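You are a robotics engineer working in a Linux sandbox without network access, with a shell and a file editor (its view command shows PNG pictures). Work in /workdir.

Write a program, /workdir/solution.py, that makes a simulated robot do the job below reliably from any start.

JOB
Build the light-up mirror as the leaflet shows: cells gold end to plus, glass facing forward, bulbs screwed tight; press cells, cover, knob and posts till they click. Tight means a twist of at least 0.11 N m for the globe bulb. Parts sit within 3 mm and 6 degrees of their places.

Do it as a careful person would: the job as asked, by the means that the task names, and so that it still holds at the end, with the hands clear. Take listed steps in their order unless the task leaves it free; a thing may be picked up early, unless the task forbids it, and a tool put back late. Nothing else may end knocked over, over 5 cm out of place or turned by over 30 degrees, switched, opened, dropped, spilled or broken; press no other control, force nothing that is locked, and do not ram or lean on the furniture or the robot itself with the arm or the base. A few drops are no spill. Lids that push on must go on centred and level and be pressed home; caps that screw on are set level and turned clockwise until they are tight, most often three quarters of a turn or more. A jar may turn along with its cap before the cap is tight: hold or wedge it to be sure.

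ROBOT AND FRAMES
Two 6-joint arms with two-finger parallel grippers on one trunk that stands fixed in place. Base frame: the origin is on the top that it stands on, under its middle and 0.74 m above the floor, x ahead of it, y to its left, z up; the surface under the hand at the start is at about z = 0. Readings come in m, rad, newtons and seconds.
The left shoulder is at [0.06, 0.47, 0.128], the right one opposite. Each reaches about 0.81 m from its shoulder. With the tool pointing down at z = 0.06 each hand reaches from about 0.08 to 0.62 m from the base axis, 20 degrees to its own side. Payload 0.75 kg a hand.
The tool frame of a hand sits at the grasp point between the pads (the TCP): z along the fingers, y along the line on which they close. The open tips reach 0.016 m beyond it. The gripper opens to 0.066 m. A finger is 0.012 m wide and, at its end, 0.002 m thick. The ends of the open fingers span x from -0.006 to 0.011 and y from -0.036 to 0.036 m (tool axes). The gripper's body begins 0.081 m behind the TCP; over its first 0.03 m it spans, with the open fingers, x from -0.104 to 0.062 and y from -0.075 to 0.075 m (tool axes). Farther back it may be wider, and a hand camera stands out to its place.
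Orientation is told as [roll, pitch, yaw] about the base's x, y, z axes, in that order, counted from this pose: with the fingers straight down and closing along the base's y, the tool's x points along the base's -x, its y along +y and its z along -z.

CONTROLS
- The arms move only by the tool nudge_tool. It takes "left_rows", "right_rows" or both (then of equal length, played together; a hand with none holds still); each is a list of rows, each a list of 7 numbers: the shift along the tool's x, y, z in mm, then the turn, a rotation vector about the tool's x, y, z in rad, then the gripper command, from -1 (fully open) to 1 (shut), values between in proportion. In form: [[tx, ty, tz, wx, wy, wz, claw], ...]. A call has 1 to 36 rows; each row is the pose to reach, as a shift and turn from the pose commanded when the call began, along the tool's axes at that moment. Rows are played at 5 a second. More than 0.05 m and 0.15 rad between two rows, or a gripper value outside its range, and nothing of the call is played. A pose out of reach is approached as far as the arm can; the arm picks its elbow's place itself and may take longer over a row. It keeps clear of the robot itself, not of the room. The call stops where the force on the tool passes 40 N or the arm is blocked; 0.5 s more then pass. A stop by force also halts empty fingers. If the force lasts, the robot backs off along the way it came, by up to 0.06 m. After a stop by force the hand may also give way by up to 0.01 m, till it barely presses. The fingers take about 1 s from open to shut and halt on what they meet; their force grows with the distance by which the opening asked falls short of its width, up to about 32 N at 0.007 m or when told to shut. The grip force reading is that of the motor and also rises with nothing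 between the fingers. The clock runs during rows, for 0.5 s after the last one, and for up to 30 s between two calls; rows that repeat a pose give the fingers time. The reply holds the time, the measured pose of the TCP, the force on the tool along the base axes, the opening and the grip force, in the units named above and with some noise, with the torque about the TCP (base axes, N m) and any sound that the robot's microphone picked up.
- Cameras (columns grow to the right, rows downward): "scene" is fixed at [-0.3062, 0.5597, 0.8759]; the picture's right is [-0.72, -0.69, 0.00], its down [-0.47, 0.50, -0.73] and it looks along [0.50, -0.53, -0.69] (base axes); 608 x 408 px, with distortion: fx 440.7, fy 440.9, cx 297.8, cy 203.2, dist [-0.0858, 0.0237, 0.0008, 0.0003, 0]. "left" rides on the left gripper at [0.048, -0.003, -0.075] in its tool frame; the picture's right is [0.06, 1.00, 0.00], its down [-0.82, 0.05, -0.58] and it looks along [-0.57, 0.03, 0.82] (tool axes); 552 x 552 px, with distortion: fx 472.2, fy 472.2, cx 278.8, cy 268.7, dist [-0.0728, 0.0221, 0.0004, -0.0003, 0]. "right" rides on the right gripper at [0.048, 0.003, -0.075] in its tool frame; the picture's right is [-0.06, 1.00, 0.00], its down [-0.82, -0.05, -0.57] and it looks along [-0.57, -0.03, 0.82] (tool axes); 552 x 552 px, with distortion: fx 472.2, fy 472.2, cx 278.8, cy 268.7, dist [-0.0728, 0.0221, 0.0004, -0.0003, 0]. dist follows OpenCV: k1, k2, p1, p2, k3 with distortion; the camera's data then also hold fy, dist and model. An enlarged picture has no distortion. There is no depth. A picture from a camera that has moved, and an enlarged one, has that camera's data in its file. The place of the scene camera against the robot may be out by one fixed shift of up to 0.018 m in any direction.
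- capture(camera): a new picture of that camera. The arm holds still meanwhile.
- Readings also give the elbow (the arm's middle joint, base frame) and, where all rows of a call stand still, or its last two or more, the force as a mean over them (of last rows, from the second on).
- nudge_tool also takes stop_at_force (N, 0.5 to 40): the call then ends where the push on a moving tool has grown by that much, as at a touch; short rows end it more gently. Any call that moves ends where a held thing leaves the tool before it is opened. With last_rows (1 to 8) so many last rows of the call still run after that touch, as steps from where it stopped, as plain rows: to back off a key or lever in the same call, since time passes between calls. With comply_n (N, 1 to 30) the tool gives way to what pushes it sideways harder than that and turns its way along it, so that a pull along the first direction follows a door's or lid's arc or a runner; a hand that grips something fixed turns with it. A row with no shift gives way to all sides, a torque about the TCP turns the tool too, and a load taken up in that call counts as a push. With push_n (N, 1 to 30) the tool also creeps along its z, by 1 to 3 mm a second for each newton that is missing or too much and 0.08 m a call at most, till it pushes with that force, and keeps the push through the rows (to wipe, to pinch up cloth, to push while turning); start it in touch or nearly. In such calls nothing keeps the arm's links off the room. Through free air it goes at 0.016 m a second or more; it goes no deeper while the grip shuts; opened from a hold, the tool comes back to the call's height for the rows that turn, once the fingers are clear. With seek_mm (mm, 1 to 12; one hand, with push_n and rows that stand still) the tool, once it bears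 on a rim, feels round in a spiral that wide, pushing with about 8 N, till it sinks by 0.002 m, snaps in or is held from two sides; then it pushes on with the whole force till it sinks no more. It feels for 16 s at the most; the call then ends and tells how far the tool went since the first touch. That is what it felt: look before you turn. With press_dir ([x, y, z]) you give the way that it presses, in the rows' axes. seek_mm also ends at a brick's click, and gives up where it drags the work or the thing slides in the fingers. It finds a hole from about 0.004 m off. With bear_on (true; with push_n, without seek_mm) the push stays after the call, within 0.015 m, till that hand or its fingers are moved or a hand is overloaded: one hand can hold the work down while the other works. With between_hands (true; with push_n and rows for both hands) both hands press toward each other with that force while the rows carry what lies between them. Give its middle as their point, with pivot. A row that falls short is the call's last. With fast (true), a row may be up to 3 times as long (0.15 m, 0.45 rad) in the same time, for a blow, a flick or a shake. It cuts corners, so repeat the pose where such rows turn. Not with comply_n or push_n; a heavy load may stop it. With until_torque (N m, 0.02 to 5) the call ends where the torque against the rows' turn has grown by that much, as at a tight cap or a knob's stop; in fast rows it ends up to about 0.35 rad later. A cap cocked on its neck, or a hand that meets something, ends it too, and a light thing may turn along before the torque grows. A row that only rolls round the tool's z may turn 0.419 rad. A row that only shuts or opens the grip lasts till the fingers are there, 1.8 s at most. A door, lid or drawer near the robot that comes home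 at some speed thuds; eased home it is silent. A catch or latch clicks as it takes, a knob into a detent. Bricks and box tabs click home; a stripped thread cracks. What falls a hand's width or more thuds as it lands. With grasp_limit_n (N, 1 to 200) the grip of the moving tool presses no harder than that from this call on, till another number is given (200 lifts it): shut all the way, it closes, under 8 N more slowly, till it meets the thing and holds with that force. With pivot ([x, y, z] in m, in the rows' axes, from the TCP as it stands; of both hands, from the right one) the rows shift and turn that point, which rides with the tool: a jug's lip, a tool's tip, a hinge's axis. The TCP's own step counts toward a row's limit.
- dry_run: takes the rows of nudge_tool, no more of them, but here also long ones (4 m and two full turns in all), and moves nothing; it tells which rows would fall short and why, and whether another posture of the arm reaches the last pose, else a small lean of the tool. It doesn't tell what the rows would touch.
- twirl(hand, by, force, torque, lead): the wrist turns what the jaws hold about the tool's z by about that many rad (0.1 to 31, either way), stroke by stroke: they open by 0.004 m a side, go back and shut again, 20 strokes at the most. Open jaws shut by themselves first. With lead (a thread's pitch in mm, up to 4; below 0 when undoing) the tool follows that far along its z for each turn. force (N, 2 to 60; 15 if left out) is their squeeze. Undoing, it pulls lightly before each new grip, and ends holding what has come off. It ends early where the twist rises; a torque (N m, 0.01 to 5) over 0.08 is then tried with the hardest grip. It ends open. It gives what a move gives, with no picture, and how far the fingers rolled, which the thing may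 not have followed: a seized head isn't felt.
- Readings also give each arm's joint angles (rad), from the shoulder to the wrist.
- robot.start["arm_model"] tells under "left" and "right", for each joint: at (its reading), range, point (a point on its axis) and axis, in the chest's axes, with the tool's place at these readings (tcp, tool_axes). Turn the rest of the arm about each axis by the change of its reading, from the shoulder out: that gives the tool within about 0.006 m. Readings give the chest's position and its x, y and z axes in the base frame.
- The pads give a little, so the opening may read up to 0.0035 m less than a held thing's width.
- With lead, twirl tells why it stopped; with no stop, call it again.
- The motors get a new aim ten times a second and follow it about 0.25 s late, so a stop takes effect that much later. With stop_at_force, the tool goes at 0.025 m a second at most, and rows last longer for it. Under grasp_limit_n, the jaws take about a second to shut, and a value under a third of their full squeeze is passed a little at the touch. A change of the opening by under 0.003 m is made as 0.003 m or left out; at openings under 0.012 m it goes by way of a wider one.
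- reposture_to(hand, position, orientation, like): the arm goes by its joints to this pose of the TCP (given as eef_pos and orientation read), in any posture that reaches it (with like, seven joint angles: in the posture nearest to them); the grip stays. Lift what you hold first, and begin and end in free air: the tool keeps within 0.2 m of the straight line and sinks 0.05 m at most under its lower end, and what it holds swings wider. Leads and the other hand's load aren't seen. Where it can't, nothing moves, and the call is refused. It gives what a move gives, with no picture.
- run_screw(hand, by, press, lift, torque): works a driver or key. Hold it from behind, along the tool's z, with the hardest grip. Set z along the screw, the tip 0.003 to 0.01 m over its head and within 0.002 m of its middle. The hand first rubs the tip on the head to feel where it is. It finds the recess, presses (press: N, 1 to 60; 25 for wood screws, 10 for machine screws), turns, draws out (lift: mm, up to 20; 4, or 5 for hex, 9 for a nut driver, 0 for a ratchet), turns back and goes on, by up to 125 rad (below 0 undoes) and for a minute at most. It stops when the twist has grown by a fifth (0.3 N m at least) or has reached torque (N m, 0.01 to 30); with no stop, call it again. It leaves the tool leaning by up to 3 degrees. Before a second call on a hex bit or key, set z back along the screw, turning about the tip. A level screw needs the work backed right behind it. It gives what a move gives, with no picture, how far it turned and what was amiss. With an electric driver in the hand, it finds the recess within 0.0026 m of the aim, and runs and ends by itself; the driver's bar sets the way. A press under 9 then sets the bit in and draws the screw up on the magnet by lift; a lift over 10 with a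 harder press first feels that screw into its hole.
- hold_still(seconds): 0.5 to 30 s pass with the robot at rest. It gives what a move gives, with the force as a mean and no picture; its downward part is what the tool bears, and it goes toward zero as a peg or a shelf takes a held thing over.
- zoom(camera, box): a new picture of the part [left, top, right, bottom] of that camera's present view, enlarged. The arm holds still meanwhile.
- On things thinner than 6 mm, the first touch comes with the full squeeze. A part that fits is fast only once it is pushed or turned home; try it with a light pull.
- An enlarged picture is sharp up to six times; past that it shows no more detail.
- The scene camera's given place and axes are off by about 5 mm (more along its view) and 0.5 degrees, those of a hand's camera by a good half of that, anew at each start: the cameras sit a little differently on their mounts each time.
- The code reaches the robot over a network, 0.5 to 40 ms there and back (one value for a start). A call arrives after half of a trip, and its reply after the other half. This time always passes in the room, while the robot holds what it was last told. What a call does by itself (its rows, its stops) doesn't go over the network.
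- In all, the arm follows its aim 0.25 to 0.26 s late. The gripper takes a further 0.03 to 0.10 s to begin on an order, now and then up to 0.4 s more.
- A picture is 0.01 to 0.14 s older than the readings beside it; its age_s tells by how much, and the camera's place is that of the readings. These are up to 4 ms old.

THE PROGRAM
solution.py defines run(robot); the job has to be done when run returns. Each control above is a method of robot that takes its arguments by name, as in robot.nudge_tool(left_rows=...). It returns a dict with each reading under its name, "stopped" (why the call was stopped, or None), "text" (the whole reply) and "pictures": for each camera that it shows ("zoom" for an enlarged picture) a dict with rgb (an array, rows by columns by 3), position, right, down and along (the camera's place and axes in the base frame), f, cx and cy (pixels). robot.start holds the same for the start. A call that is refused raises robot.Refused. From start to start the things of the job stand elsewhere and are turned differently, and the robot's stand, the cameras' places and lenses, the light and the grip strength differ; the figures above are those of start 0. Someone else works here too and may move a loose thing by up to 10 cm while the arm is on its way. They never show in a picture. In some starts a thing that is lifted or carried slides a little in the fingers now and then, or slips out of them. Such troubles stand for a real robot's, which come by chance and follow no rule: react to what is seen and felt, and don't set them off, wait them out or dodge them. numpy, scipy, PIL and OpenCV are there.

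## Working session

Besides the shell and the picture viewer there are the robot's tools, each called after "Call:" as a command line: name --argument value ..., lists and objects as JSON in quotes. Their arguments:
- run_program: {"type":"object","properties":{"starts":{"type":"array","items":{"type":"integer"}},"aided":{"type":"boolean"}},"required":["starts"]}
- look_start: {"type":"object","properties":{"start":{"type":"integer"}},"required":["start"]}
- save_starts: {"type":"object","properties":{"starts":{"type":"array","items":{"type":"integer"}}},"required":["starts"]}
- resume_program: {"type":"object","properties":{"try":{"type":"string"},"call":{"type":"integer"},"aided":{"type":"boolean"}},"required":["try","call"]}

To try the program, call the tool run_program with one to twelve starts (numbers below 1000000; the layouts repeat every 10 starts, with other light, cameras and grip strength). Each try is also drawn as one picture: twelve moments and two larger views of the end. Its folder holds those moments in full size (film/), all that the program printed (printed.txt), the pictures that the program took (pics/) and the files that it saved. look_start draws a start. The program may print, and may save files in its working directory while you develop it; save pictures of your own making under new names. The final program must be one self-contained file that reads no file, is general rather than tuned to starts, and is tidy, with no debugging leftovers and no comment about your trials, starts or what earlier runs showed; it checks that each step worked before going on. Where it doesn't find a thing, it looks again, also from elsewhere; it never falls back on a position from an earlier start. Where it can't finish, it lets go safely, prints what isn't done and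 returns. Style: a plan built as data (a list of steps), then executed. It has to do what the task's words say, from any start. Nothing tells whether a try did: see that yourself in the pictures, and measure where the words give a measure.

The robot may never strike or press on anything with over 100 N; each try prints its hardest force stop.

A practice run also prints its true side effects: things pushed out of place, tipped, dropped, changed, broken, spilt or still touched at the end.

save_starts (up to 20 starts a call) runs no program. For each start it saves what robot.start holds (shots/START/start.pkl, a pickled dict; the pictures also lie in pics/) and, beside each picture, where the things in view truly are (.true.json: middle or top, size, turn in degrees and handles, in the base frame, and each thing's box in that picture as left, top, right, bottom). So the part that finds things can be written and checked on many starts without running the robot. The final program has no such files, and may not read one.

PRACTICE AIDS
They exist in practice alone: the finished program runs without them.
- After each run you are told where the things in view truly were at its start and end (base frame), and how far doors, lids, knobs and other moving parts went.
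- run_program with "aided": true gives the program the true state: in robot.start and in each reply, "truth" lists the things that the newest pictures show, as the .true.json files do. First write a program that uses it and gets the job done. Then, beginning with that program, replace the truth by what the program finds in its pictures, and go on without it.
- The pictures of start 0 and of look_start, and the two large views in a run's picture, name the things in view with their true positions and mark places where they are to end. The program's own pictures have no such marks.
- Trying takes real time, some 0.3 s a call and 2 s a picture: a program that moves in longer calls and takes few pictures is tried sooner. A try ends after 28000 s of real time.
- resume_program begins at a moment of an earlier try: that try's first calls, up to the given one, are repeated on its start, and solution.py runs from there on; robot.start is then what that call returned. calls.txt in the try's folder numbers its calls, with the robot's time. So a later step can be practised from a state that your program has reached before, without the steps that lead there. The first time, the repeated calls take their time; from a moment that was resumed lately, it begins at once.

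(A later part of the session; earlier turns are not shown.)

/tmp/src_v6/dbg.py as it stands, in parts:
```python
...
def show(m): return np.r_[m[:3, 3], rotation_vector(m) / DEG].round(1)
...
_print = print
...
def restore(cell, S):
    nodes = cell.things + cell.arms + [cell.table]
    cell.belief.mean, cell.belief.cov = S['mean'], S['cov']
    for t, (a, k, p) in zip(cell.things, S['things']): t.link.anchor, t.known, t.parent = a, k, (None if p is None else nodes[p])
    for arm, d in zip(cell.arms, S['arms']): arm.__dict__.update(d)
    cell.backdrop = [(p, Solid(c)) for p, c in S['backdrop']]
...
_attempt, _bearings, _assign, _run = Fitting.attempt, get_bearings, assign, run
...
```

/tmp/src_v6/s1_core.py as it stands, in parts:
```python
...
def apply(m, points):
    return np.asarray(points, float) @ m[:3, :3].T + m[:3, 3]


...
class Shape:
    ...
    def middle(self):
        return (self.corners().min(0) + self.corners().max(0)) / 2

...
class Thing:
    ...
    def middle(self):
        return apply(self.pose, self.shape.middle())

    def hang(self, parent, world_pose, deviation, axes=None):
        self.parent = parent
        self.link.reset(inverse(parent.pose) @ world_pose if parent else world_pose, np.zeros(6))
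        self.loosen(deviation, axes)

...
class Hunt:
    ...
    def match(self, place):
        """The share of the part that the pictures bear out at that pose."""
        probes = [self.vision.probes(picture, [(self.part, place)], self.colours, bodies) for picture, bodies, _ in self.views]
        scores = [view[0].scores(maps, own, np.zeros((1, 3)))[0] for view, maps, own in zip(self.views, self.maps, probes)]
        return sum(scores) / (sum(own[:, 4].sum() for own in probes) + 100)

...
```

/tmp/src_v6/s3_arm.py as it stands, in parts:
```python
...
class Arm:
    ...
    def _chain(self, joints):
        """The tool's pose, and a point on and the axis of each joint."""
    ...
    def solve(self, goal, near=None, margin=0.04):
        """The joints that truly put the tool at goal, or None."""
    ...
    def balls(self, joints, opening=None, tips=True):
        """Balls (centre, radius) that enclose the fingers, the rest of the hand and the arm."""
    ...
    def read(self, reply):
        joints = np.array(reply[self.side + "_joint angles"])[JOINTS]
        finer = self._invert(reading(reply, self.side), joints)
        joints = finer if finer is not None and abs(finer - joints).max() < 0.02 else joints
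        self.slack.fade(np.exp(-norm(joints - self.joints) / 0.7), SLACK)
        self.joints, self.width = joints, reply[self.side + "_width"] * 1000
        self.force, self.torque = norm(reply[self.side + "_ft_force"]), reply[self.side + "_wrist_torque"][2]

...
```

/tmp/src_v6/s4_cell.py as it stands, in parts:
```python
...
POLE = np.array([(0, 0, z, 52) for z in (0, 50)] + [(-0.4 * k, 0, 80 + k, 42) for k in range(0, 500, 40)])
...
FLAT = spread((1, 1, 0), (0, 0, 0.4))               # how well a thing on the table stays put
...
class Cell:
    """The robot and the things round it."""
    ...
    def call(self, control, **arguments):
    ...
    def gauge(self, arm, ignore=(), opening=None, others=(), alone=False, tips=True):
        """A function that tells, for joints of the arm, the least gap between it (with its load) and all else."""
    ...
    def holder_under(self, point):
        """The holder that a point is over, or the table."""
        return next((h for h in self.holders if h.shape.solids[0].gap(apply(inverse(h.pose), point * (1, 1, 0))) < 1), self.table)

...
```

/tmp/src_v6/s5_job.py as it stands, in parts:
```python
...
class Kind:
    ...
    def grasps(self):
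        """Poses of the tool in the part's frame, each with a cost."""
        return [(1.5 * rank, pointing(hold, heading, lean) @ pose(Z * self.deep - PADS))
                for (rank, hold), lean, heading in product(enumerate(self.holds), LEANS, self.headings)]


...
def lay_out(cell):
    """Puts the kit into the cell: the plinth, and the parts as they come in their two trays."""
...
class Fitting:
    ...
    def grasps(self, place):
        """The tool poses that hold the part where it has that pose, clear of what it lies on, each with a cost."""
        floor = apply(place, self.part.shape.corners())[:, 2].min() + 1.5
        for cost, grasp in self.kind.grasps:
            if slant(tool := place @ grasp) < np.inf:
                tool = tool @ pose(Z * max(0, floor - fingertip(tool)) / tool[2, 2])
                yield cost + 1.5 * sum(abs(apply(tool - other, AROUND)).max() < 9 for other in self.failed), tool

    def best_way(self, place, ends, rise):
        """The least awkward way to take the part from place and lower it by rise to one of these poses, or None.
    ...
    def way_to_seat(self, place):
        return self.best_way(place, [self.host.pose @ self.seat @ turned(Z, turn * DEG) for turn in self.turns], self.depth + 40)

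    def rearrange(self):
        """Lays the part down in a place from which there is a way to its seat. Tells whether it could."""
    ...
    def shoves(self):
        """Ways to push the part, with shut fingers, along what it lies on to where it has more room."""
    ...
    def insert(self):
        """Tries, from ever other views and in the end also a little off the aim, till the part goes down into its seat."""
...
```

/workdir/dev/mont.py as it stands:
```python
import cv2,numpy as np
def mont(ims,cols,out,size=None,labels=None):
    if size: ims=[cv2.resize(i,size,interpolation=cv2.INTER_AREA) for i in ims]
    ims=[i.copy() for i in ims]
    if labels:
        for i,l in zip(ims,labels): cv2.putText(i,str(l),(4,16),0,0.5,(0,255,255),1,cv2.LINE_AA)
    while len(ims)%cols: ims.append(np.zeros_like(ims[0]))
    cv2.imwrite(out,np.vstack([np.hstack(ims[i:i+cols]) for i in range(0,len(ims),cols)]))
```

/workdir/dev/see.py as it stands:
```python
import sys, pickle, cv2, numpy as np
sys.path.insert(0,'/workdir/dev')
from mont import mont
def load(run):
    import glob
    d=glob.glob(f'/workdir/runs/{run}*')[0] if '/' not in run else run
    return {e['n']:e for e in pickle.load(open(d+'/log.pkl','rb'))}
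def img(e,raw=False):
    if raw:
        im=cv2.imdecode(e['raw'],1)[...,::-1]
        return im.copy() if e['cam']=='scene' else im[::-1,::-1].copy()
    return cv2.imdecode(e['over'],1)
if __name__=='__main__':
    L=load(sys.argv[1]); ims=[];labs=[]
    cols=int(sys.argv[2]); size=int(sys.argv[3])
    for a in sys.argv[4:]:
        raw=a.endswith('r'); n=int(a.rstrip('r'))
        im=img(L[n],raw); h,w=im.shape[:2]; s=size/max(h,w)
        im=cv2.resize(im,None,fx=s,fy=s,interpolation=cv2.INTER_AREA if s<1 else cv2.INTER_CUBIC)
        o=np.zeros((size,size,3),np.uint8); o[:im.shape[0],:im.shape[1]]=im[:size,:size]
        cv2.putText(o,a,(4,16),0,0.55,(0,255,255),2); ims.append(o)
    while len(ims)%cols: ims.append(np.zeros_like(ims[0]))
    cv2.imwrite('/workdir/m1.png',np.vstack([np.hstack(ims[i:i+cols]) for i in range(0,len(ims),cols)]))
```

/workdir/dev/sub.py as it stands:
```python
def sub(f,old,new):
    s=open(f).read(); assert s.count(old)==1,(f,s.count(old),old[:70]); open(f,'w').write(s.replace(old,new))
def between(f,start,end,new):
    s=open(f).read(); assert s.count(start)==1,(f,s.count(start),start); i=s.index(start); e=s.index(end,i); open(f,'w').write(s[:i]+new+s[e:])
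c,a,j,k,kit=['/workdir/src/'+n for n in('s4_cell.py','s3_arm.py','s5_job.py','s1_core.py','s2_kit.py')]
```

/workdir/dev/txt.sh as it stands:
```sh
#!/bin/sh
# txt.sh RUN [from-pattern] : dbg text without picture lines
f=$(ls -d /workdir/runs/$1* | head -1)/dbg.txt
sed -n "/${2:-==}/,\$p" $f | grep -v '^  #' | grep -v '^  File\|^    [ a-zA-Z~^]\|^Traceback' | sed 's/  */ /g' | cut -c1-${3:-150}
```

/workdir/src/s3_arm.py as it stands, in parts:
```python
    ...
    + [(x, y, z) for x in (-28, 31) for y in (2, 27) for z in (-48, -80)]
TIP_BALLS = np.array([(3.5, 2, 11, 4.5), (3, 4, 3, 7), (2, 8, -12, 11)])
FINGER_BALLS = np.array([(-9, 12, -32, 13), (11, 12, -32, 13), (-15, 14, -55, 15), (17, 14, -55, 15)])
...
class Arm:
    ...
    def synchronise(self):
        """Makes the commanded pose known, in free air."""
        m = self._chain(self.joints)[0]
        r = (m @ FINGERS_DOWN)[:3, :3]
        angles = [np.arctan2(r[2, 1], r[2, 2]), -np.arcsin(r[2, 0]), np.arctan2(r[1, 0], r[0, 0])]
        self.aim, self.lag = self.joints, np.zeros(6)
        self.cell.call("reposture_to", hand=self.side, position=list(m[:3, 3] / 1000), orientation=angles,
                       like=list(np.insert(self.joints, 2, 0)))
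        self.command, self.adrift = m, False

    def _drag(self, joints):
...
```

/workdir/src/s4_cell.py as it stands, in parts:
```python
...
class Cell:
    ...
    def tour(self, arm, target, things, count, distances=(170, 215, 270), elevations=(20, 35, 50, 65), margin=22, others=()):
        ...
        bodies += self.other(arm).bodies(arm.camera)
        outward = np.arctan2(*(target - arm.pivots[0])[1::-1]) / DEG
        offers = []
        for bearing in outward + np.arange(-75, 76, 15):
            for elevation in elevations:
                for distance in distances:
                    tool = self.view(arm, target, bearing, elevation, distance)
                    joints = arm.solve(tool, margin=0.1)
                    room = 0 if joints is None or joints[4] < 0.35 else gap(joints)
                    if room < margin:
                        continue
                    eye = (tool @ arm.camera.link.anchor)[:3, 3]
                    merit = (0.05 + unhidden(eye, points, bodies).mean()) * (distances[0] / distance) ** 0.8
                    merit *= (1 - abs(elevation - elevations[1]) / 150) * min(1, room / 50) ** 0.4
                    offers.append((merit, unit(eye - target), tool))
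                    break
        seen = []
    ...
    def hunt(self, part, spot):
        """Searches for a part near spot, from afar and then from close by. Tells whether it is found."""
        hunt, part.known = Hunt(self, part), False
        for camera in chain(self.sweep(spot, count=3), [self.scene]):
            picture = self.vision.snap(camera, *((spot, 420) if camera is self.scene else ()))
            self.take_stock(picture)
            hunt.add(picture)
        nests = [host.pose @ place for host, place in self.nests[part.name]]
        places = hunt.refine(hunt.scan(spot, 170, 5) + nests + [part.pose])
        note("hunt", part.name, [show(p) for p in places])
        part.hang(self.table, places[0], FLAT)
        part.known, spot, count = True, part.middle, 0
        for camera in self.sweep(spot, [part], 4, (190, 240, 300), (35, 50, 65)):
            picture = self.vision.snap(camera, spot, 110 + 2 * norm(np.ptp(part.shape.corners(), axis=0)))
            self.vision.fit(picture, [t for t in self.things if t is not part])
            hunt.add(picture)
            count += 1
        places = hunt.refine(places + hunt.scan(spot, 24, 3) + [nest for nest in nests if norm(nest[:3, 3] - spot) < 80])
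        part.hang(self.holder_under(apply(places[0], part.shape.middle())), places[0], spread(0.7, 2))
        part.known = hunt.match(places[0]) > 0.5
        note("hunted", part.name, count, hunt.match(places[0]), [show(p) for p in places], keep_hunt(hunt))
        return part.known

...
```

```bash
cd /workdir; sh dev/txt.sh 029_start35 "== 0" 200 | grep -v "steady\|down\|press \|^$" | head -75
```

```text
grasp right 0/0 1.17 36 [ 0. 2.5 12. 127.3 -127.3 -0. ] [-9.5 62. 15. 0. 0. 0. ]
fetch miss [-0.32 -1.16 0.4 ]
at grasp [-0.37 -0.48 -0.51]
held 16.5 [-0.1 -1.4 -1.2 -0.2 0.1 0.1]
 ! 71 nudge_tool {'stopped': 'let fall'}
DROP 0 cell [130.9 -99.6 75. -0.5 0.3 -0.1]
<run_path>.Trouble: the right arm was stopped
PRINT cell: the right arm was stopped
hunt cell [([ 106.2, -144.3, 8.7, 0.6, -0.4, -73.2]), ([ 104.6, -144.6, 4.5, -8.6, 6.3, -72.5]), ([ 106.8, -143.8, 7.3, 7.4, -5.1, -69.5])]
hunted cell 4 0.84 [([ 106.1, -143.7, 8.5, 0.1, -0.1, -72. ]), ([ 105.3, -143.8, 6. , -7.1, 5.1, -70.6]), ([ 103. , -141.1, 3. , -17.7, 10.1, -58.5])] 0
grasp right 18/18 4.5 24 [ -0. -1.3 12.2 -117.6 117.6 18.6] [-9.5 62. 15. 0. 0. 0. ]
fetch miss [ 0.14 -0.61 -1.11]
at grasp [-0.07 -0.55 1. ]
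held 16.5 [ 0.1 -0.3 0.3 -0.1 -0.2 0.1]
held 16.5 [ 0. -0.3 0.2 -0.2 -0.2 0.2]
held 16.5 [ 0. -0.1 1.1 -0.4 -0.2 0.2]
held 16.5 [ 0. -0.4 0.5 0. -0.2 0.3]
hover [ 0.53 -0.27 25.54 0.17 -0.27 25.57]
 ! 142 nudge_tool {'heard': 'snap'}
left [ 0.1 0.3 1.3 0.8 0. -0.2]
grasp right 0/0 1.25 36 [ 0. 2.5 12. 127.3 -127.3 -0. ] [-40.5 62. 15. 0. 0. 0. ]
fetch miss [-0.14 -0.27 0.67]
at grasp [ 0.14 0.11 -0.69]
held 16.5 [ 0. 0.1 -0.9 0.5 -0.1 0. ]
 ! 169 nudge_tool {'stopped': 'let fall'}
DROP 1 cell [ 190.8 -102.8 105.5 -1.2 0.2 1.7]
<run_path>.Trouble: the right arm was stopped
PRINT cell: the right arm was stopped
hunt cell [([ 160.6, -151.4, 7.4, 0.2, -0.2, -94.1]), ([ 159.4, -151.4, 4.8, -9.3, 10.2, -94.7]), ([ 161.3, -151.6, 8.5, 1.7, -2. , -98.5])]
hunted cell 4 0.86 [([ 160.8, -150.4, 8.3, -0.4, 0.5, -94.4]), ([ 161.1, -150.7, 8.7, 2.2, -2.4, -95.8]), ([ 161.1, -151.1, 6.8, 3.8, -4. , -93. ])] 1
shove 4.26 right [ 210.4 -147.5 20. 90. -155.9 0. ] [ 150.4 -147.5 20. 90. -155.9 0. ]
hunt cell [([ 114. , -136.1, 8.8, 0.1, -0.2, -101.5]), ([ 113.2, -136.1, 7.7, -6.1, 7.2, -98.9]), ([ 112.1, -135.5, 5.2, -7.7, 9.2, -99.7])]
hunted cell 4 0.84 [([ 113.5, -136.1, 8. , -0.8, 1. , -100.5]), ([ 112.8, -135.7, 6.5, -4.9, 5.8, -99. ]), ([ 112.1, -135. , 4.7, -7.5, 8.7, -98. ])] 2
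grasp right 25/26 9.18 36 [ -0. -21. 11.9 -112.8 112.8 26.1] [-40.5 62. 15. 0. 0. 0. ]
fetch miss [-0.31 -0.47 0.81]
 ! 244 nudge_tool {'stopped': 'stopped in row 5 (right hand): the force on the tool passed its limit at 49 N (the readings are from after the stop); the commanded pose is now the measured one'}
<run_path>.Trouble: the right arm was stopped
PRINT cell: the right arm was stopped
grasp right 25/26 10.64 24 [ 0. -21. 11.9 -112.8 112.8 26.1] [-40.5 62. 15. 0. 0. 0. ]
fetch miss [0.37 0.09 0.2 ]
 ! 262 nudge_tool {'stopped': 'stopped in row 6 (right hand): the force on the tool passed its limit at 50 N (the readings are from after the stop); the commanded pose is now the measured one'}
<run_path>.Trouble: the right arm was stopped
PRINT cell: the right arm was stopped
grasp right 25/26 12.14 24 [ 0. -21. 11.9 -112.8 112.8 26.1] [-40.5 62. 15. 0. 0. 0. ]
fetch miss [0.09 0.34 0.24]
 ! 280 nudge_tool {'stopped': 'stopped in row 5 (right hand): the force on the tool passed its limit at 50 N (the readings are from after the stop); the commanded pose is now the measured one'}
<run_path>.Trouble: the right arm was stopped
PRINT cell: the right arm was stopped
PRINT LOST the cell cannot be fitted
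grasp right 0/0 0.42 30 [ 0. 2.5 26. 127.3 -127.3 -0. ] [-25. 62. 24. 0. 0. 0.]
fetch miss [ 0.02 -0.54 -0.29]
at grasp [0.22 0.25 1.14]
held 10.9 [-0. -0. 1.3 -0.3 0.2 0. ]
 ! 302 nudge_tool {'stopped': 'let fall'}
DROP 2 cover [ 95.7 -158.7 62.9 -0.2 -0.2 2.9]
<run_path>.Trouble: the right arm was stopped
PRINT cover: the right arm was stopped
hunt cover [([ 84.3, -229.7, 21.2, 0.4, 1.2, 4.5]), ([ 84.5, -229.8, 21.3, -2.6, 2.1, -175.1]), ([ 9.1, -16.5, -27.8, -23.7, -28. , -77.9])]
hunted cover 4 0.94 [([ 84.6, -229.1, 21.5, 0.8, 1. , 4.3]), ([ 84.6, -229.3, 21.6, -1.8, -0.6, -176. ]), ([ 84.5, -228.8, 20.8, -1. , 2.3, -175.3])] 3
grasp right 1/0 0.67 30 [ 0. 2.5 26. 127.3 -127.3 0. ] [-25. 62. 24. 0. 0. 0.]
fetch miss [-0.15 -0.17 -0.96]
at grasp [ 0.07 -0.09 2.16]
held 10.9 [ 0. -0.4 -1.5 0.1 0.1 0.1]
held 10.9 [ 0. -0.4 -1.3 -0. 0.1 0.1]
held 10.9 [ 0.1 -0.5 -1.9 0.4 -0.2 -0.1]
held 10.9 [ 0.1 -0.6 -1.9 0.4 0.6 0.2]
hover [-0.13 -0.39 7.6 -0.76 -0.39 8.32]
held 10.9 [-0.1 -0.1 -1.2 0.1 0.8 0.2]
lowered [ 0.15 -0.22 0.51 0.11 -0.24 2.13]
 ! 380 nudge_tool {'heard': 'snap'}
left [ 0.1 0.1 -0.1 0.5 -0.1 0.4]
grasp right 0/0 1.29 44 [ 1.3 2.2 19. 90. -155.9 0. ] [-30. -30. 30.5 0. 0. 0. ]
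fetch miss [0.49 0.49 2.07]
at grasp [ 1.12 2.01 -0.66]
held 25.0 [ 1.2 2. -0.4 1.3 -0.8 0. ]
```

```bash
cd /workdir; sh dev/txt.sh 029_start32 "== 0" 200 | grep -v "steady\|down\|press \|^$" | head -40
```

```text
grasp right 0/0 1.06 36 [ 0. 2.5 12. 127.3 -127.3 -0. ] [-9.5 62. 15. 0. 0. 0. ]
fetch miss [-0.32 -0.94 -0.36]
at grasp [ 0.48 -0.95 1.71]
held 16.6 [-0. -1.7 1. 0.1 0.1 0.2]
 ! 73 nudge_tool {'stopped': 'let fall'}
DROP 0 cell [147. -7.2 77.5 -0.4 0.4 -0.5]
<run_path>.Trouble: the right arm was stopped
PRINT cell: the right arm was stopped
hunt cell [([ 37.7, -57.7, 11.5, 1.7, -0.1, -4.7]), ([ 37.6, -57.9, 12.1, -0.3, 0. , -5.1]), ([ 37.3, -56.9, 9.5, 5. , -0.3, -5.9])]
hunted cell 4 0.87 [([ 37.1, -57.3, 8.5, -0.4, 0. , -4.9]), ([ 37.4, -55.9, 8.4, 0.1, 2.1, 174.2]), ([ 38.6, -39.1, 8.5, 0.1, 2.1, 174.6])] 0
grasp right 26/26 7.53 36 [ 0. -21. 11.9 -112.8 112.8 26.1] [-9.5 62. 15. 0. 0. 0. ]
fetch miss [-0.27 -0.34 -0.38]
at grasp [ 0. -0.05 -0.17]
held 16.7 [-0.1 0.1 -0.7 0.8 0. 0.3]
held 16.7 [-0.1 0.3 -0.9 0.8 0. 0.4]
held 16.7 [-0.1 -0.3 -0.4 0.8 0. 0.4]
held 16.7 [-0.1 -0.2 -0.3 0.8 0. 0.5]
hover [ 0.26 -0.14 24.68 0.08 -0.14 24.32]
 ! 144 nudge_tool {'stopped': 'stopped in row 3 (right hand): the force on the tool passed its limit at 46 N (the readings are from after the stop); the commanded pose is now the measured one'}
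<run_path>.Trouble: the right arm was stopped
PRINT cell: the right arm was stopped
 ! 162 nudge_tool {'heard': 'snap'}
grasp right 0/0 1.08 36 [ 0. 2.5 12. 127.3 -127.3 0. ] [-40.5 62. 15. 0. 0. 0. ]
fetch miss [-0.34 -0.15 0.73]
at grasp [-0.33 0.23 0.08]
held 16.6 [-0. -0.5 -0.8 -0. -0.1 0.1]
 ! 182 nudge_tool {'stopped': 'let fall'}
DROP 1 cell [ 173.6 -207.3 99.2 -0.1 0.4 -0.3]
<run_path>.Trouble: the right arm was stopped
PRINT cell: the right arm was stopped
hunt cell [([ 169.9, -267. , 33.4, -3.2, 1.5, -49. ]), ([ 170.1, -266.9, 33.5, 0.6, -0.3, -50.5]), ([ 169.7, -266.9, 32.4, -1. , 0.5, -52.9])]
hunted cell 4 0.86 [([ 170.1, -267.1, 33.7, -4.3, 2. , -50.3]), ([ 168.5, -267.1, 31.5, -11.6, 5.1, -46.9]), ([ 170.2, -265.7, 31.3, 3.2, -1.5, -52.2])] 1
grasp right 5/0 0.94 36 [ -0. 2.5 12. 127.3 -127.3 -0. ] [-40.5 62. 15. 0. 0. 0. ]
fetch miss [-0.35 0.28 0.66]
at grasp [-1.32 0.49 -0.61]
held 16.6 [-0.1 -1.5 -1.6 -0.8 0.4 0.4]
held 16.6 [ 0. -1.3 -1.8 -0.5 0.4 0.5]
held 16.6 [ 0. -1.3 -1.6 -0.9 0.4 0.5]
held 16.6 [ 0.1 -1.4 -1.7 -0.8 0.4 0.5]
hover [-0.04 -0.39 24.87 -0.21 -0.39 24.72]
```

```bash
cd /workdir; cat dev/t_plan.py; cat dev/t_scene.py | head -30
```

```text
"""t_plan.py RUN K N : how many random resting poses of step K's part have a way"""
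exec(open('dev/t_scene.py').read().split("if __name__")[0])
d=glob.glob(f'runs/{sys.argv[1]}*')[0]; SS=pickle.load(open(d+'/states.pkl','rb'))
for k in map(int,sys.argv[3:]):
    S=SS[k]; st=dict(S['start']); st['pictures']={a:{**p,'rgb':np.zeros(p['rgb'],np.uint8)} for a,p in st['pictures'].items()}
    cell=Cell(SimpleNamespace(start=st)); lay_out(cell); F=_assign(cell); restore(cell,S); f=F[k]; part=f.part
    a,b=part.middle,(f.host.pose@f.seat)[:3,3]; g=np.random.default_rng(k); n=0; res=[]; t0=time.time()
    class Done(Exception): pass
    def fetch(way): raise Done(f'R{way.cost:.0f}')
    f.fetch=fetch
    while n<int(sys.argv[2]):
        spot=a+(b-a)*g.uniform(0,1)+g.normal(0,40,3); spot[2]=cell.heights(spot[None])[0]; h=cell.holder_under(spot); r=g.integers(len(part.shape.rests))
        place=part.shape.levelled(part.shape.resting(part.shape.rests[r],g.uniform(0,7),spot))
        if cell.clearance([part,h])(apply(place,part.shape.outline(AFAR)[0])).min()<0: continue
        n+=1; part.hang(h,place,FLAT); t=time.time()
        if (w:=f.way_to_seat(place)): out=f'D{w.cost:.0f}'
        else:
            try:
                f.rearrange(); out='g' if f.best_way(place,[place],0) else ''
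                c=min((s[0] for s in f.shoves()),default=np.inf); out+=f'S{c:.0f}' if c<np.inf else 'NONE'
            except Done as e: out=str(e)
        res.append(f"{out}(r{r} {spot[0]:.0f},{spot[1]:.0f} {h.name[0]} {time.time()-t:.0f}s)" if out[0]!='D' else out)
    _print(k,part.name,' '.join(res),flush=True)
import sys,glob,json
exec(''.join(open(f).read() for f in sorted(glob.glob('src/s[0-9]_*.py'))+['src/dbg.py']))
sys.path.insert(0,'dev');from mont import mont
def undist(p):
    K=np.array([[p['f'],0,p['cx']],[0,p['fy'],p['cy']],[0,0,1]]);K2=K.copy();K2[1,1]=p['f']
    m=cv2.initUndistortRectifyMap(K,np.array(p['dist'],float),None,K2,p['rgb'].shape[1::-1],cv2.CV_32FC1);return {**p,'rgb':cv2.remap(p['rgb'],*m,cv2.INTER_CUBIC)}
class Fake:
    n=0
    def __init__(s,n): s.start=pickle.load(open(f'shots/{n}/start.pkl','rb'))
    def zoom(s,camera,box):
        p=undist(s.start['pictures'][camera]);l,t,r,b=box;k=p['rgb'].shape[1]/(r-l)
        rgb=cv2.resize(p['rgb'][t:b,l:r],None,fx=k,fy=k,interpolation=cv2.INTER_CUBIC)
        return {'pictures':{'zoom':dict(rgb=rgb,f=p['f']*k,cx=(p['cx']-l+.5)*k-.5,cy=(p['cy']-t+.5)*k-.5)}}
if __name__=='__main__':
  ims=[]
  for n in map(int,sys.argv[1:]):
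    c=Cell(Fake(n));lay_out(c);H=c.holders;c.survey();print(n,[show(h.pose)[[0,1,5]] for h in H])
    ims.append(cv2.imdecode(DBG['log'][-1]['over'],1))
  mont(ims,3,'m1.png',(608,408))
```

```bash
cd /workdir; sh dev/txt.sh 026_start45 "== 0" 300 | head -14; sed -n '66,80p' runs/026_start45/calls.txt | cut -c1-260; grep -i -n "slip\|slid\|trouble\|moved" runs/026_start45/*.txt | grep -v "dbg.txt" | head
```

```text
== 0 cell press call 53 112.5
grasp right 0/0 [ 0. 2.5 12. 127.3 -127.3 0. ] [-9.5 62. 15. 0. 0. 0. ]
 steady [ 0.78 -2.13 -1.55] [-4.6 2.85 3.34 -1.77 1.33 -5.38]
 steady [ 1.28 -0.61 0.35] [-2.28 -0.15 -1.24 -4.91 2.83 3.89]
 steady [-0.46 -0.95 -1.09] [-3.17 -0.76 5.25 5.6 -4.21 -3.25]
 steady [-0.23 -0.22 -0.75] [ 1.81 1.67 1.28 -2.13 -1.49 3.27]
fetch miss [-0.32 -0.48 -0.71]
at grasp [ 0.03 -0.04 0.92]
held 16.4 [-0.1 -0.2 0.9 -0.2 0. -0. ]
 ! 71 nudge_tool {'stopped': 'stopped in row 6 (right hand): the held thing left the tool; the commanded pose is now the measured one'}
<run_path>.Trouble: the right arm was stopped

PRINT cell: the right arm was stopped
== 0 cell press call 71 144.9
66 138.3 s nudge_tool
67 139.3 s nudge_tool
68 141.0 s nudge_tool
69 142.1 s hold_still
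70 142.1 s zoom
71 144.9 s nudge_tool
72 145.9 s nudge_tool
73 147.8 s nudge_tool
74 149.6 s nudge_tool
75 150.5 s reposture_to
76 153.3 s nudge_tool
77 154.3 s hold_still
78 154.3 s zoom
79 163.9 s nudge_tool
80 164.9 s hold_still
```

```bash
cd /workdir; cat > /tmp/t1.py <<'EOF'
exec(open('dev/t_scene.py').read().split("if __name__")[0])
d='runs/029_start30'; SS=pickle.load(open(d+'/states.pkl','rb')); S=SS[1]
st=dict(S['start']); st['pictures']={a:{**p,'rgb':np.zeros(p['rgb'],np.uint8)} for a,p in st['pictures'].items()}
cell=Cell(SimpleNamespace(start=st)); lay_out(cell); F=_assign(cell); restore(cell,S)
C=pickle.load(open(d+'/calls.pkl','rb'))
arm=cell.arms[1]; _print(arm.limits, arm.pivots, arm.foot)
for c in C:
    if c['n']>=424 and c['n'] in (425,426,452,453) or c is C[-1]:
        q=c['q']; m,p,ax=arm._chain(q); b=arm.balls(q)
        _print(c['n'],c['side'],q,c['aim'],m[:3,3].round(),m[:3,2].round(2),p.round().tolist())
        up=np.linspace(p[1],p[2],8); D=cdist(b[:-9,:3],up)-b[:-9,3:]; _print('  to upper arm',D.min(),np.unravel_index(D.argmin(),D.shape), 'foot',(cdist(b[:,:3],arm.foot[:,:3])-b[:,3:]-arm.foot[:,3]).min(),'pole',(cdist(b[:,:3],POLE[:,:3])-b[:,3:]-POLE[:,3]).min())
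EOF
python /tmp/t1.py; grep -n "! 4[5-9][0-9]\|! 5" runs/029_start30/dbg.txt | cut -c1-220
```

```text
[[-3.05  3.05]
 [-1.82  1.22]
 [ 0.03  3.11]
 [-3.05  3.05]
 [-1.83  2.2 ]
 [-3.05  3.05]] [[  60.  -470.    80. ]
 [  60.  -470.   128. ]
 [  48.1 -470.8  433.7]
 [ 246.2 -456.8  457.2]
 [ 345.3 -449.7  469. ]
 [ 344.  -449.8  364.3]] [[  60. -470.    0.   85.]
 [  60. -470.   50.   70.]
 [  60. -470.  110.   55.]]
426 right [-0.35 -0.46  2.48  0.2   1.41 -2.61] [-0.41 -0.42  2.49  0.21  1.39 -2.73] [ 199. -479.  105.] [-0.2   0.29 -0.94] [[60.0, -470.0, 80.0], [60.0, -470.0, 128.0], [-14.0, -443.0, 423.0], [154.0, -505.0, 336.0], [239.0, -536.0, 292.0], [218.0, -506.0, 194.0]]
  to upper arm 97.31606925682166 (np.int64(3), np.int64(0)) foot 45.47385451177847 pole 374.03887886975
452 right [ 1.64 -0.55  2.44  0.12  1.53 -1.6 ] [ 2.83 -0.46  2.49  0.16  1.44 -2.87] [  26. -348.  129.] [-0.11 -0.28 -0.95] [[60.0, -470.0, 80.0], [60.0, -470.0, 128.0], [68.0, -577.0, 415.0], [54.0, -387.0, 352.0], [47.0, -293.0, 320.0], [36.0, -322.0, 220.0]]
  to upper arm 78.50737026798396 (np.int64(2), np.int64(0)) foot 27.57243671258594 pole 214.26946204172322
453 right [ 2.33 -0.5   2.47  0.14  1.47 -2.34] [ 2.83 -0.46  2.49  0.16  1.44 -2.87] [ -46. -398.  113.] [ 0.1  -0.31 -0.94] [[60.0, -470.0, 80.0], [60.0, -470.0, 128.0], [122.0, -536.0, 420.0], [-4.0, -402.0, 341.0], [-67.0, -335.0, 302.0], [-56.0, -368.0, 203.0]]
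  to upper arm 84.09975810483702 (np.int64(3), np.int64(0)) foot 33.33135173362692 pole 250.9062910201231
548 right [-0.66 -0.45  2.48  0.2   1.41 -2.59] [-0.66 -0.45  2.48  0.2   1.41 -2.59] [ 191. -522.  104.] [-0.11  0.33 -0.94] [[60.0, -470.0, 80.0], [60.0, -470.0, 128.0], [-0.0, -424.0, 424.0], [142.0, -533.0, 335.0], [213.0, -588.0, 291.0], [202.0, -553.0, 193.0]]
  to upper arm 97.99859647570828 (np.int64(3), np.int64(0)) foot 45.827772332915586 pole 359.6913052041426
324:   ! 453 nudge_tool {'right hand out of reach, approached as far as the arm can': "row 13 (row 13: the arm would meet the robot's body; short by 0.011 m and 0.157 rad)"}
388:   ! 540 nudge_tool {'right hand out of reach, approached as far as the arm can': "row 21 (row 21: the arm would meet the robot's body; short by 0.005 m and 0.052 rad)"}
```

```bash
cd /workdir; export OMP_NUM_THREADS=1 OPENBLAS_NUM_THREADS=1; cat > /tmp/e.py <<'EOF'
import sys; sys.path.insert(0,'dev')
from sub import *
sub(a,"TIP_BALLS = np.array([(3.5, 2, 11, 4.5), (3, 4, 3, 7), (2, 8, -12, 11)])",
"TIP_BALLS = np.array([(3 + k * x, r, z, r) for x, z, r in ((4.2, 12.5, 3), (5.5, 4, 4.5), (7, -6, 6.5), (8, -17, 9)) for k in (1, -1)])")
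sub(a,"""        self.cell.call("reposture_to", hand=self.side, position=list(m[:3, 3] / 1000), orientation=angles,
                       like=list(np.insert(self.joints, 2, 0)))
        self.command, self.adrift = m, False
""","""        self.command = m
        with suppress(self.cell.robot.Refused):
            self.cell.call("reposture_to", hand=self.side, position=list(m[:3, 3] / 1000), orientation=angles,
                           like=list(np.insert(self.joints, 2, 0)))
            self.command, self.adrift = m, False
""")
sub(c,"joints is None or joints[4] < 0.35 else","joints is None or joints[4] < 0.35 or abs(joints[5]) > 1.8 else")
sub(c,"hunt.match(places[0]) > 0.5","hunt.match(places[0]) > 0.74")
EOF
python /tmp/e.py; cat > dev/t_case.py <<'EOF'
"""t_case.py RUN:K:HUNT .. : the plan for a part where a hunt found it"""
exec(open('dev/t_scene.py').read().split("if __name__")[0])
def load(spec):
    run,k,i=spec.split(':'); k=int(k); d=glob.glob(f'runs/{run}*')[0]; S=pickle.load(open(d+'/states.pkl','rb'))[k]; h=pickle.load(open(d+'/hunts.pkl','rb'))[int(i)]
    st=dict(S['start']); st['pictures']={a:{**p,'rgb':np.zeros(p['rgb'],np.uint8)} for a,p in st['pictures'].items()}
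    cell=Cell(SimpleNamespace(start=st)); lay_out(cell); F=_assign(cell); restore(cell,S); f=F[k]
    f.part.hang(cell.holder_under(apply(h['pose'],f.part.shape.middle())),h['pose'],FLAT); return cell,f,h
class Done(Exception): pass
def plan(f):
    def fetch(way): raise Done(f'R{way.cost:.0f}')
    f.fetch=fetch; place=f.part.pose
    if (w:=f.way_to_seat(place)): return f'D{w.cost:.0f}'
    try:
        f.rearrange(); out='g' if f.best_way(place,[place],0) else ''
        c=min((s[0] for s in f.shoves()),default=np.inf); return out+(f'S{c:.0f}' if c<np.inf else 'NONE')
    except Done as e: return str(e)
if __name__=='__main__':
  for spec in sys.argv[1:]:
    cell,f,h=load(spec); t=time.time(); _print(spec,f.part.name,f.part.middle.round(),plan(f),int(time.time()-t),flush=True)
EOF
python dev/t_case.py 029_start32:12:3 029_start33:16:5 029_start34:16:4 029_start35:0:0 029_start35:1:1 029_start35:1:2 029_start35:5:4 029_start36:14:6 029_start32:0:0 029_start37:3:3
```

```text
029_start32:12:3 bulb [ 284. -144.   14.] NONE 6
029_start33:16:5 magnifier [23. 67.  5.] NONE 6
029_start34:16:4 magnifier [190. -37.  34.] NONE 0
029_start35:0:0 cell [ 107. -143.    8.] D5 0
029_start35:1:1 cell [ 162. -150.    8.] S5 5
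029_start35:1:2 cell [ 114. -136.    8.] S9 6
029_start35:5:4 post [261. 195.  10.] NONE 3
029_start36:14:6 bulb [181. -62.  38.] D9 0
029_start32:0:0 cell [ 37. -57.   9.] D8 0
029_start37:3:3 knob [ 214. -154.   13.] NONE 2
```

```bash
cd /workdir; export OMP_NUM_THREADS=1 OPENBLAS_NUM_THREADS=1; cat > /tmp/t2.py <<'EOF'
exec(open('dev/t_case.py').read().rsplit("if __name__",1)[0])
for spec in sys.argv[1:]:
    cell,f,h=load(spec); part=f.part; _print(spec,part.name,part.middle.round(),[show(x.pose)[[0,1,5]] for x in cell.holders])
    R=[]
    for arm in cell.arms:
        gap=cell.gauge(arm,[part],f.kind.width+6,alone=True)
        for cost,tool in f.grasps(part.pose):
            q=arm.solve(tool,margin=.08)
            if q is not None: R.append((round(gap(q),1),arm.side,tool[:3,2].round(2).tolist(),tool[:3,1].round(2).tolist()))
    _print('  grasps',len(list(f.grasps(part.pose))),sorted(R,reverse=True)[:4])
    S=list(f.shoves()); _print('  shoves',len(S)//48, sorted({tuple((s[3]-s[2])[:2,3].round()) for s in S})[:12])
    R=[]
    for c_,arm,a_,b_ in S:
        gap=cell.gauge(arm,[part],0,alone=True) if not R or R[-1][1]!=arm.side else gap
        qs=[arm.solve(t,margin=.08) for t in (a_,b_)]
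        R.append((min(-99 if q is None else round(gap(q),1) for q in qs),arm.side,a_[:3,3].round().tolist()))
    _print('  ',sorted(R,reverse=True)[:3])
EOF
python /tmp/t2.py 029_start32:12:3 029_start33:16:5 029_start34:16:4 029_start35:5:4 029_start37:3:3
```

```text
029_start32:12:3 bulb [ 284. -144.   14.] [array([170.5,   0.7,  -0. ]), array([ 170.8, -271.4,   -0.8]), array([171.9, 252.9,  -6.1])]
  grasps 47 [(np.float64(2.4), 'right', [0.09, 0.28, -0.95], [-0.95, 0.3, -0.0]), (np.float64(2.1), 'right', [0.09, 0.28, -0.95], [0.95, -0.3, 0.0]), (np.float64(-7.8), 'right', [-0.09, -0.29, -0.95], [-0.95, 0.3, -0.0]), (np.float64(-10.6), 'left', [-0.13, -0.86, -0.5], [0.78, -0.4, 0.48])]
  shoves 9 [(np.float64(-20.0), np.float64(35.0)), (np.float64(-15.0), np.float64(37.0)), (np.float64(-10.0), np.float64(39.0)), (np.float64(-5.0), np.float64(40.0)), (np.float64(0.0), np.float64(40.0)), (np.float64(5.0), np.float64(40.0)), (np.float64(10.0), np.float64(39.0)), (np.float64(15.0), np.float64(37.0)), (np.float64(20.0), np.float64(35.0))]
   [(np.float64(-2.4), 'right', [267.0, -175.0, 25.0]), (np.float64(-2.5), 'right', [299.0, -176.0, 25.0]), (np.float64(-3.0), 'right', [303.0, -177.0, 25.0])]
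029_start33:16:5 magnifier [23. 67.  5.] [array([175.2,   0.7,   0.4]), array([ 169.6, -257.3,   -6.1]), array([145.7, 250.3,   2. ])]
  grasps 14 [(np.float64(-17.6), 'right', [-0.52, 0.23, -0.82], [0.36, 0.93, 0.03]), (np.float64(-17.6), 'left', [-0.52, 0.23, -0.82], [0.36, 0.93, 0.03]), (np.float64(-19.1), 'right', [-0.52, 0.23, -0.82], [-0.36, -0.93, -0.03]), (np.float64(-19.1), 'left', [-0.52, 0.23, -0.82], [-0.36, -0.93, -0.03])]
  shoves 15 [(np.float64(-83.0), np.float64(34.0)), (np.float64(-69.0), np.float64(40.0)), (np.float64(-56.0), np.float64(43.0)), (np.float64(-42.0), np.float64(42.0)), (np.float64(-37.0), np.float64(48.0)), (np.float64(-25.0), np.float64(43.0)), (np.float64(-19.0), np.float64(46.0)), (np.float64(-10.0), np.float64(39.0)), (np.float64(-5.0), np.float64(40.0)), (np.float64(0.0), np.float64(40.0)), (np.float64(5.0), np.float64(40.0)), (np.float64(10.0), np.float64(39.0))]
   [(np.float64(-11.0), 'right', [75.0, 29.0, 20.0]), (np.float64(-11.0), 'left', [75.0, 29.0, 20.0]), (np.float64(-11.7), 'right', [81.0, 37.0, 20.0])]
029_start34:16:4 magnifier [190. -37.  34.] [array([181.1,  -1.2,   0.5]), array([ 182.5, -266.2,   -5.2]), array([145.4, 237.3,  -3.5])]
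  grasps 13 [(np.float64(-23.8), 'right', [0.03, 0.69, -0.72], [0.97, -0.18, -0.13]), (np.float64(-27.1), 'right', [0.03, 0.69, -0.72], [-0.97, 0.18, 0.13]), (np.float64(-36.4), 'left', [-0.22, -0.89, -0.41], [-0.97, 0.18, 0.13]), (np.float64(-38.0), 'right', [-0.13, -0.01, -0.99], [0.97, -0.18, -0.13])]
  shoves 0 []
   []
029_start35:5:4 post [261. 195.  10.] [array([172.8,  -1. ,  -0.1]), array([ 172.8, -266.3,    4.1]), array([170.2, 277.5,  16.1])]
  grasps 28 [(np.float64(-11.6), 'left', [-0.41, -0.09, -0.91], [0.25, -0.97, -0.02]), (np.float64(-12.0), 'left', [-0.0, 0.02, -1.0], [0.25, -0.97, -0.02]), (np.float64(-12.6), 'left', [-0.41, -0.09, -0.91], [0.25, -0.97, -0.02]), (np.float64(-13.0), 'left', [-0.0, 0.02, -1.0], [-0.25, 0.97, 0.02])]
  shoves 3 [(np.float64(-40.0), np.float64(-30.0)), (np.float64(-28.0), np.float64(-28.0)), (np.float64(-24.0), np.float64(-32.0))]
   [(np.float64(-11.2), 'left', [330.0, 247.0, 21.0]), (np.float64(-11.8), 'left', [333.0, 246.0, 21.0]), (np.float64(-11.9), 'left', [333.0, 249.0, 21.0])]
029_start37:3:3 knob [ 214. -154.   13.] [array([173.6,   1.8,  -0.1]), array([ 172.4, -251.7,   -5.8]), array([172.5, 265.4,   4.3])]
  grasps 36 [(np.float64(-0.3), 'right', [-0.01, -0.05, -1.0], [0.98, -0.21, -0.0]), (np.float64(-1.3), 'right', [-0.01, -0.05, -1.0], [-0.98, 0.21, -0.0]), (np.float64(-2.2), 'right', [-0.1, -0.46, -0.89], [-0.98, 0.21, -0.0]), (np.float64(-2.2), 'left', [-0.1, -0.46, -0.89], [-0.98, 0.21, -0.0])]
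  shoves 4 [(np.float64(58.0), np.float64(16.0)), (np.float64(65.0), np.float64(27.0)), (np.float64(69.0), np.float64(40.0)), (np.float64(79.0), np.float64(10.0))]
   [(np.float64(-2.4), 'right', [185.0, -156.0, 24.0]), (np.float64(-2.4), 'left', [185.0, -156.0, 24.0]), (np.float64(-4.2), 'right', [184.0, -156.0, 24.0])]
```

```bash
cd /workdir; for s in 34 37; do sed -n "/^== 3/,/^== 4/p" runs/029_start$s/dbg.txt | grep -v '^  #\|steady\|down\|press \|^$\|^    \|Traceback\|held\|hover' | sed 's/  */ /g; s/File "[^"]*", //' | cut -c1-170 | head -48; echo ------; done
```

```text
grasp right 0/0 1.23 44 [ 0. 2.5 19. 127.3 -127.3 0. ] [-30. -30. 30.5 0. 0. 0. ]
fetch miss [-0.3 0.37 1.3 ]
at grasp [-0.16 1.19 -0.97]
 ! 350 nudge_tool {'stopped': 'let fall'}
DROP 3 knob [ 108.9 -225.6 75.4 -1. 0.2 -3.1]
 line 1678, in attempt
 line 1702, in bring
 line 1967, in insert
 line 1198, in travel
 line 2300, in play_
 line 1070, in play
<run_path>.Trouble: the right arm was stopped
PRINT knob: the right arm was stopped
hunt knob [([ 93.6, -299.1, 24.3, -0.6, -0.7, -77.3]), ([ 93.7, -299.3, 24.3, -1.1, -1.6, -69.8]), ([ 94.2, -298.8, 24.3, 0.1, -1.5, 6.6])]
hunted knob 4 0.88 [([ 93.7, -298.9, 23. , -1.5, -0.8, -122.6]), ([ 93.7, -299. , 23.6, -1.9, -0.4, -153.3]), ([ 93.6, -298.6, 23.5, 2.3, -0. , 178.4])] 2
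grasp right 1/0 2.06 44 [ -2.5 0. 19. 180. -0. -0. ] [-30. -30. 30.5 0. 0. 0. ]
fetch miss [ 0.28 -0.64 -0.68]
at grasp [ 0.09 -0.57 0.12]
lowered [0.17 0.67 1.33]
left [-0. 0.2 1.2 -0.7 -1.1 0. ]
 line 1678, in attempt
 line 1709, in bring
 line 2018, in push_home
 line 1191, in travel
<run_path>.NoWay: the right arm has no free way
PRINT knob: the right arm has no free way
 ! 454 nudge_tool {'heard': 'snap'}
------
grasp right 0/0 1.21 44 [ -0. 2.5 19. 127.3 -127.3 -0. ] [-30. -30. 30.5 0. 0. 0. ]
 line 1678, in attempt
 line 1700, in bring
 line 1880, in fetch
 line 1860, in close_in
<run_path>.Trouble: it is not where it was
PRINT knob: it is not where it was
hunt knob [([ 106.6, -217.3, 24.4, 2.3, -1.1, 129.5]), ([ 106.4, -217. , 24.4, 4. , -2.3, 120.4]), ([ 106.6, -217.3, 24.7, 1.7, -1.2, 107.4])]
hunted knob 4 0.89 [([ 106.9, -217.1, 22.6, 1.2, -1.1, 97.6]), ([ 106.9, -217. , 22.4, 0.9, -1.6, 62.3]), ([ 106.9, -217.2, 22.7, 0.5, -0.5, 92.4])] 2
grasp right 1/0 1.92 44 [ 2.5 0. 19. 0. 180. 0. ] [-30. -30. 30.5 0. 0. 0. ]
fetch miss [ 0.04 -0.75 -0.45]
at grasp [-0.28 -0.65 1.05]
 ! 377 nudge_tool {'stopped': 'let fall'}
DROP 3 knob [ 128.5 -107.1 63.7 -1.1 0.9 42.9]
 line 1678, in attempt
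 line 1702, in bring
 line 1967, in insert
 line 1198, in travel
 line 2300, in play_
 line 1070, in play
<run_path>.Trouble: the right arm was stopped
PRINT knob: the right arm was stopped
hunt knob [([ 213.2, -161.4, 13.5, -75. , -63.8, -76.7]), ([ 211.5, -157.6, 19. , -162.8, -46.3, -36.4]), ([ 215.1, -157.5, 19.9, -70.8, -154.6, -6.7])]
hunted knob 4 0.82 [([ 212.7, -162.2, 13. , -80.2, -65. , -76.5]), ([ 219.8, -150.8, 7.8, 16.9, -57.2, 30. ]), ([ 205.2, -149.4, 6.9, 108.9, -3.8, 139.3])] 3
rearrange 3 bulb tray [ 97.8 -193.9 22. 0. 0. 162.2]
grasp right 28/65 8.3 44 [ 8.9 0. 14.9 151.8 -0. -96.7] [-30. -30. 30.5 0. 0. 0. ]
fetch miss [-0.82 -0.35 -1.98]
at grasp [-0.51 1.02 1.14]
lowered [-0.01 -2.13 0.84]
grasp right 1/0 2.47 44 [ 2.5 0. 19. 0. 180. -0. ] [-30. -30. 30.5 0. 0. 0. ]
fetch miss [-0.22 -0.48 -0.67]
at grasp [-0.36 -0.53 0.31]
lowered [0.54 0.08 1.08]
left [ 0.2 -0.2 1. -1. 1.2 0. ]
 line 1678, in attempt
 line 1709, in bring
 line 2018, in push_home
 line 1191, in travel
<run_path>.NoWay: the right arm has no free way
PRINT knob: the right arm has no free way
 ! 538 nudge_tool {'heard': 'snap'}
------
```

```bash
cd /workdir; export OMP_NUM_THREADS=1 OPENBLAS_NUM_THREADS=1; python /tmp/t2.py 029_start35:1:2 029_start35:0:0 029_start35:1:1 | sed 's/np.float64//g'; python dev/see.py 029_start35 3 500 $(grep -A6 "^grasp right 25/26 9.18" runs/029_start35/dbg.txt | grep -o '#[0-9]*' | tr -d '#' | head -2) $(grep -B3 "^hunted cell 4 0.84 \[(\[ 113" runs/029_start35/dbg.txt | grep -o '#[0-9]*' | tr -d '#' | sed 's/$/r/' | head -1)
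```

```text
029_start35:1:2 cell [ 114. -136.    8.] [array([173.,  -1.,  -0.]), array([ 173.3, -266.6,    4.1]), array([170.6, 277.4,  16. ])]
  grasps 84 [((-0.9), 'right', [0.68, -0.13, -0.72], [0.18, 0.98, -0.0]), ((-1.2), 'right', [0.55, -0.1, -0.83], [0.18, 0.98, -0.0]), ((-1.4), 'right', [0.41, -0.08, -0.91], [0.18, 0.98, -0.0]), ((-1.5), 'right', [0.68, -0.13, -0.72], [-0.18, -0.98, 0.0])]
  shoves 6 [((-77.0), (21.0)), ((-70.0), (0.0)), ((-69.0), (9.0)), ((-59.0), (-8.0)), ((-48.0), (-13.0)), ((-37.0), (-15.0))]
   [((4.3), 'right', [156.0, -148.0, 20.0]), ((3.3), 'right', [163.0, -148.0, 20.0]), ((3.0), 'right', [162.0, -138.0, 20.0])]
029_start35:0:0 cell [ 107. -143.    8.] [array([173.3,  -0.3,  -0. ]), array([ 173.6, -265.8,    4.3]), array([169.7, 278. ,  16.2])]
  grasps 84 [((5.0), 'right', [0.0, 0.0, -1.0], [0.31, -0.95, -0.0]), ((4.9), 'right', [0.0, 0.0, -1.0], [-0.31, 0.95, 0.0]), ((4.1), 'right', [0.17, 0.05, -0.98], [-0.31, 0.95, 0.0]), ((3.5), 'right', [0.25, 0.08, -0.97], [0.31, -0.95, -0.0])]
  shoves 4 [((-139.0), (-57.0)), ((-97.0), (-26.0)), ((-60.0), (0.0)), ((-59.0), (-8.0))]
   [((3.0), 'right', [156.0, -144.0, 20.0]), ((3.0), 'right', [155.0, -145.0, 20.0]), ((3.0), 'right', [154.0, -139.0, 20.0])]
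029_start35:1:1 cell [ 162. -150.    8.] [array([173.,  -1.,  -0.]), array([ 173.3, -266.6,    4.1]), array([170.6, 277.4,  16. ])]
  grasps 84 [((-1.8), 'right', [-0.01, 0.0, -1.0], [0.08, 1.0, -0.0]), ((-1.8), 'right', [-0.01, 0.0, -1.0], [-0.08, -1.0, 0.0]), ((-2.0), 'right', [-0.01, 0.0, -1.0], [0.08, 1.0, -0.0]), ((-2.0), 'right', [-0.01, 0.0, -1.0], [-0.08, -1.0, 0.0])]
  shoves 3 [((-188.0), (-25.0)), ((-119.0), (16.0)), ((-60.0), (0.0))]
   [((4.5), 'right', [212.0, -150.0, 20.0]), ((4.5), 'right', [209.0, -147.0, 20.0]), ((4.5), 'right', [209.0, -154.0, 20.0])]
```

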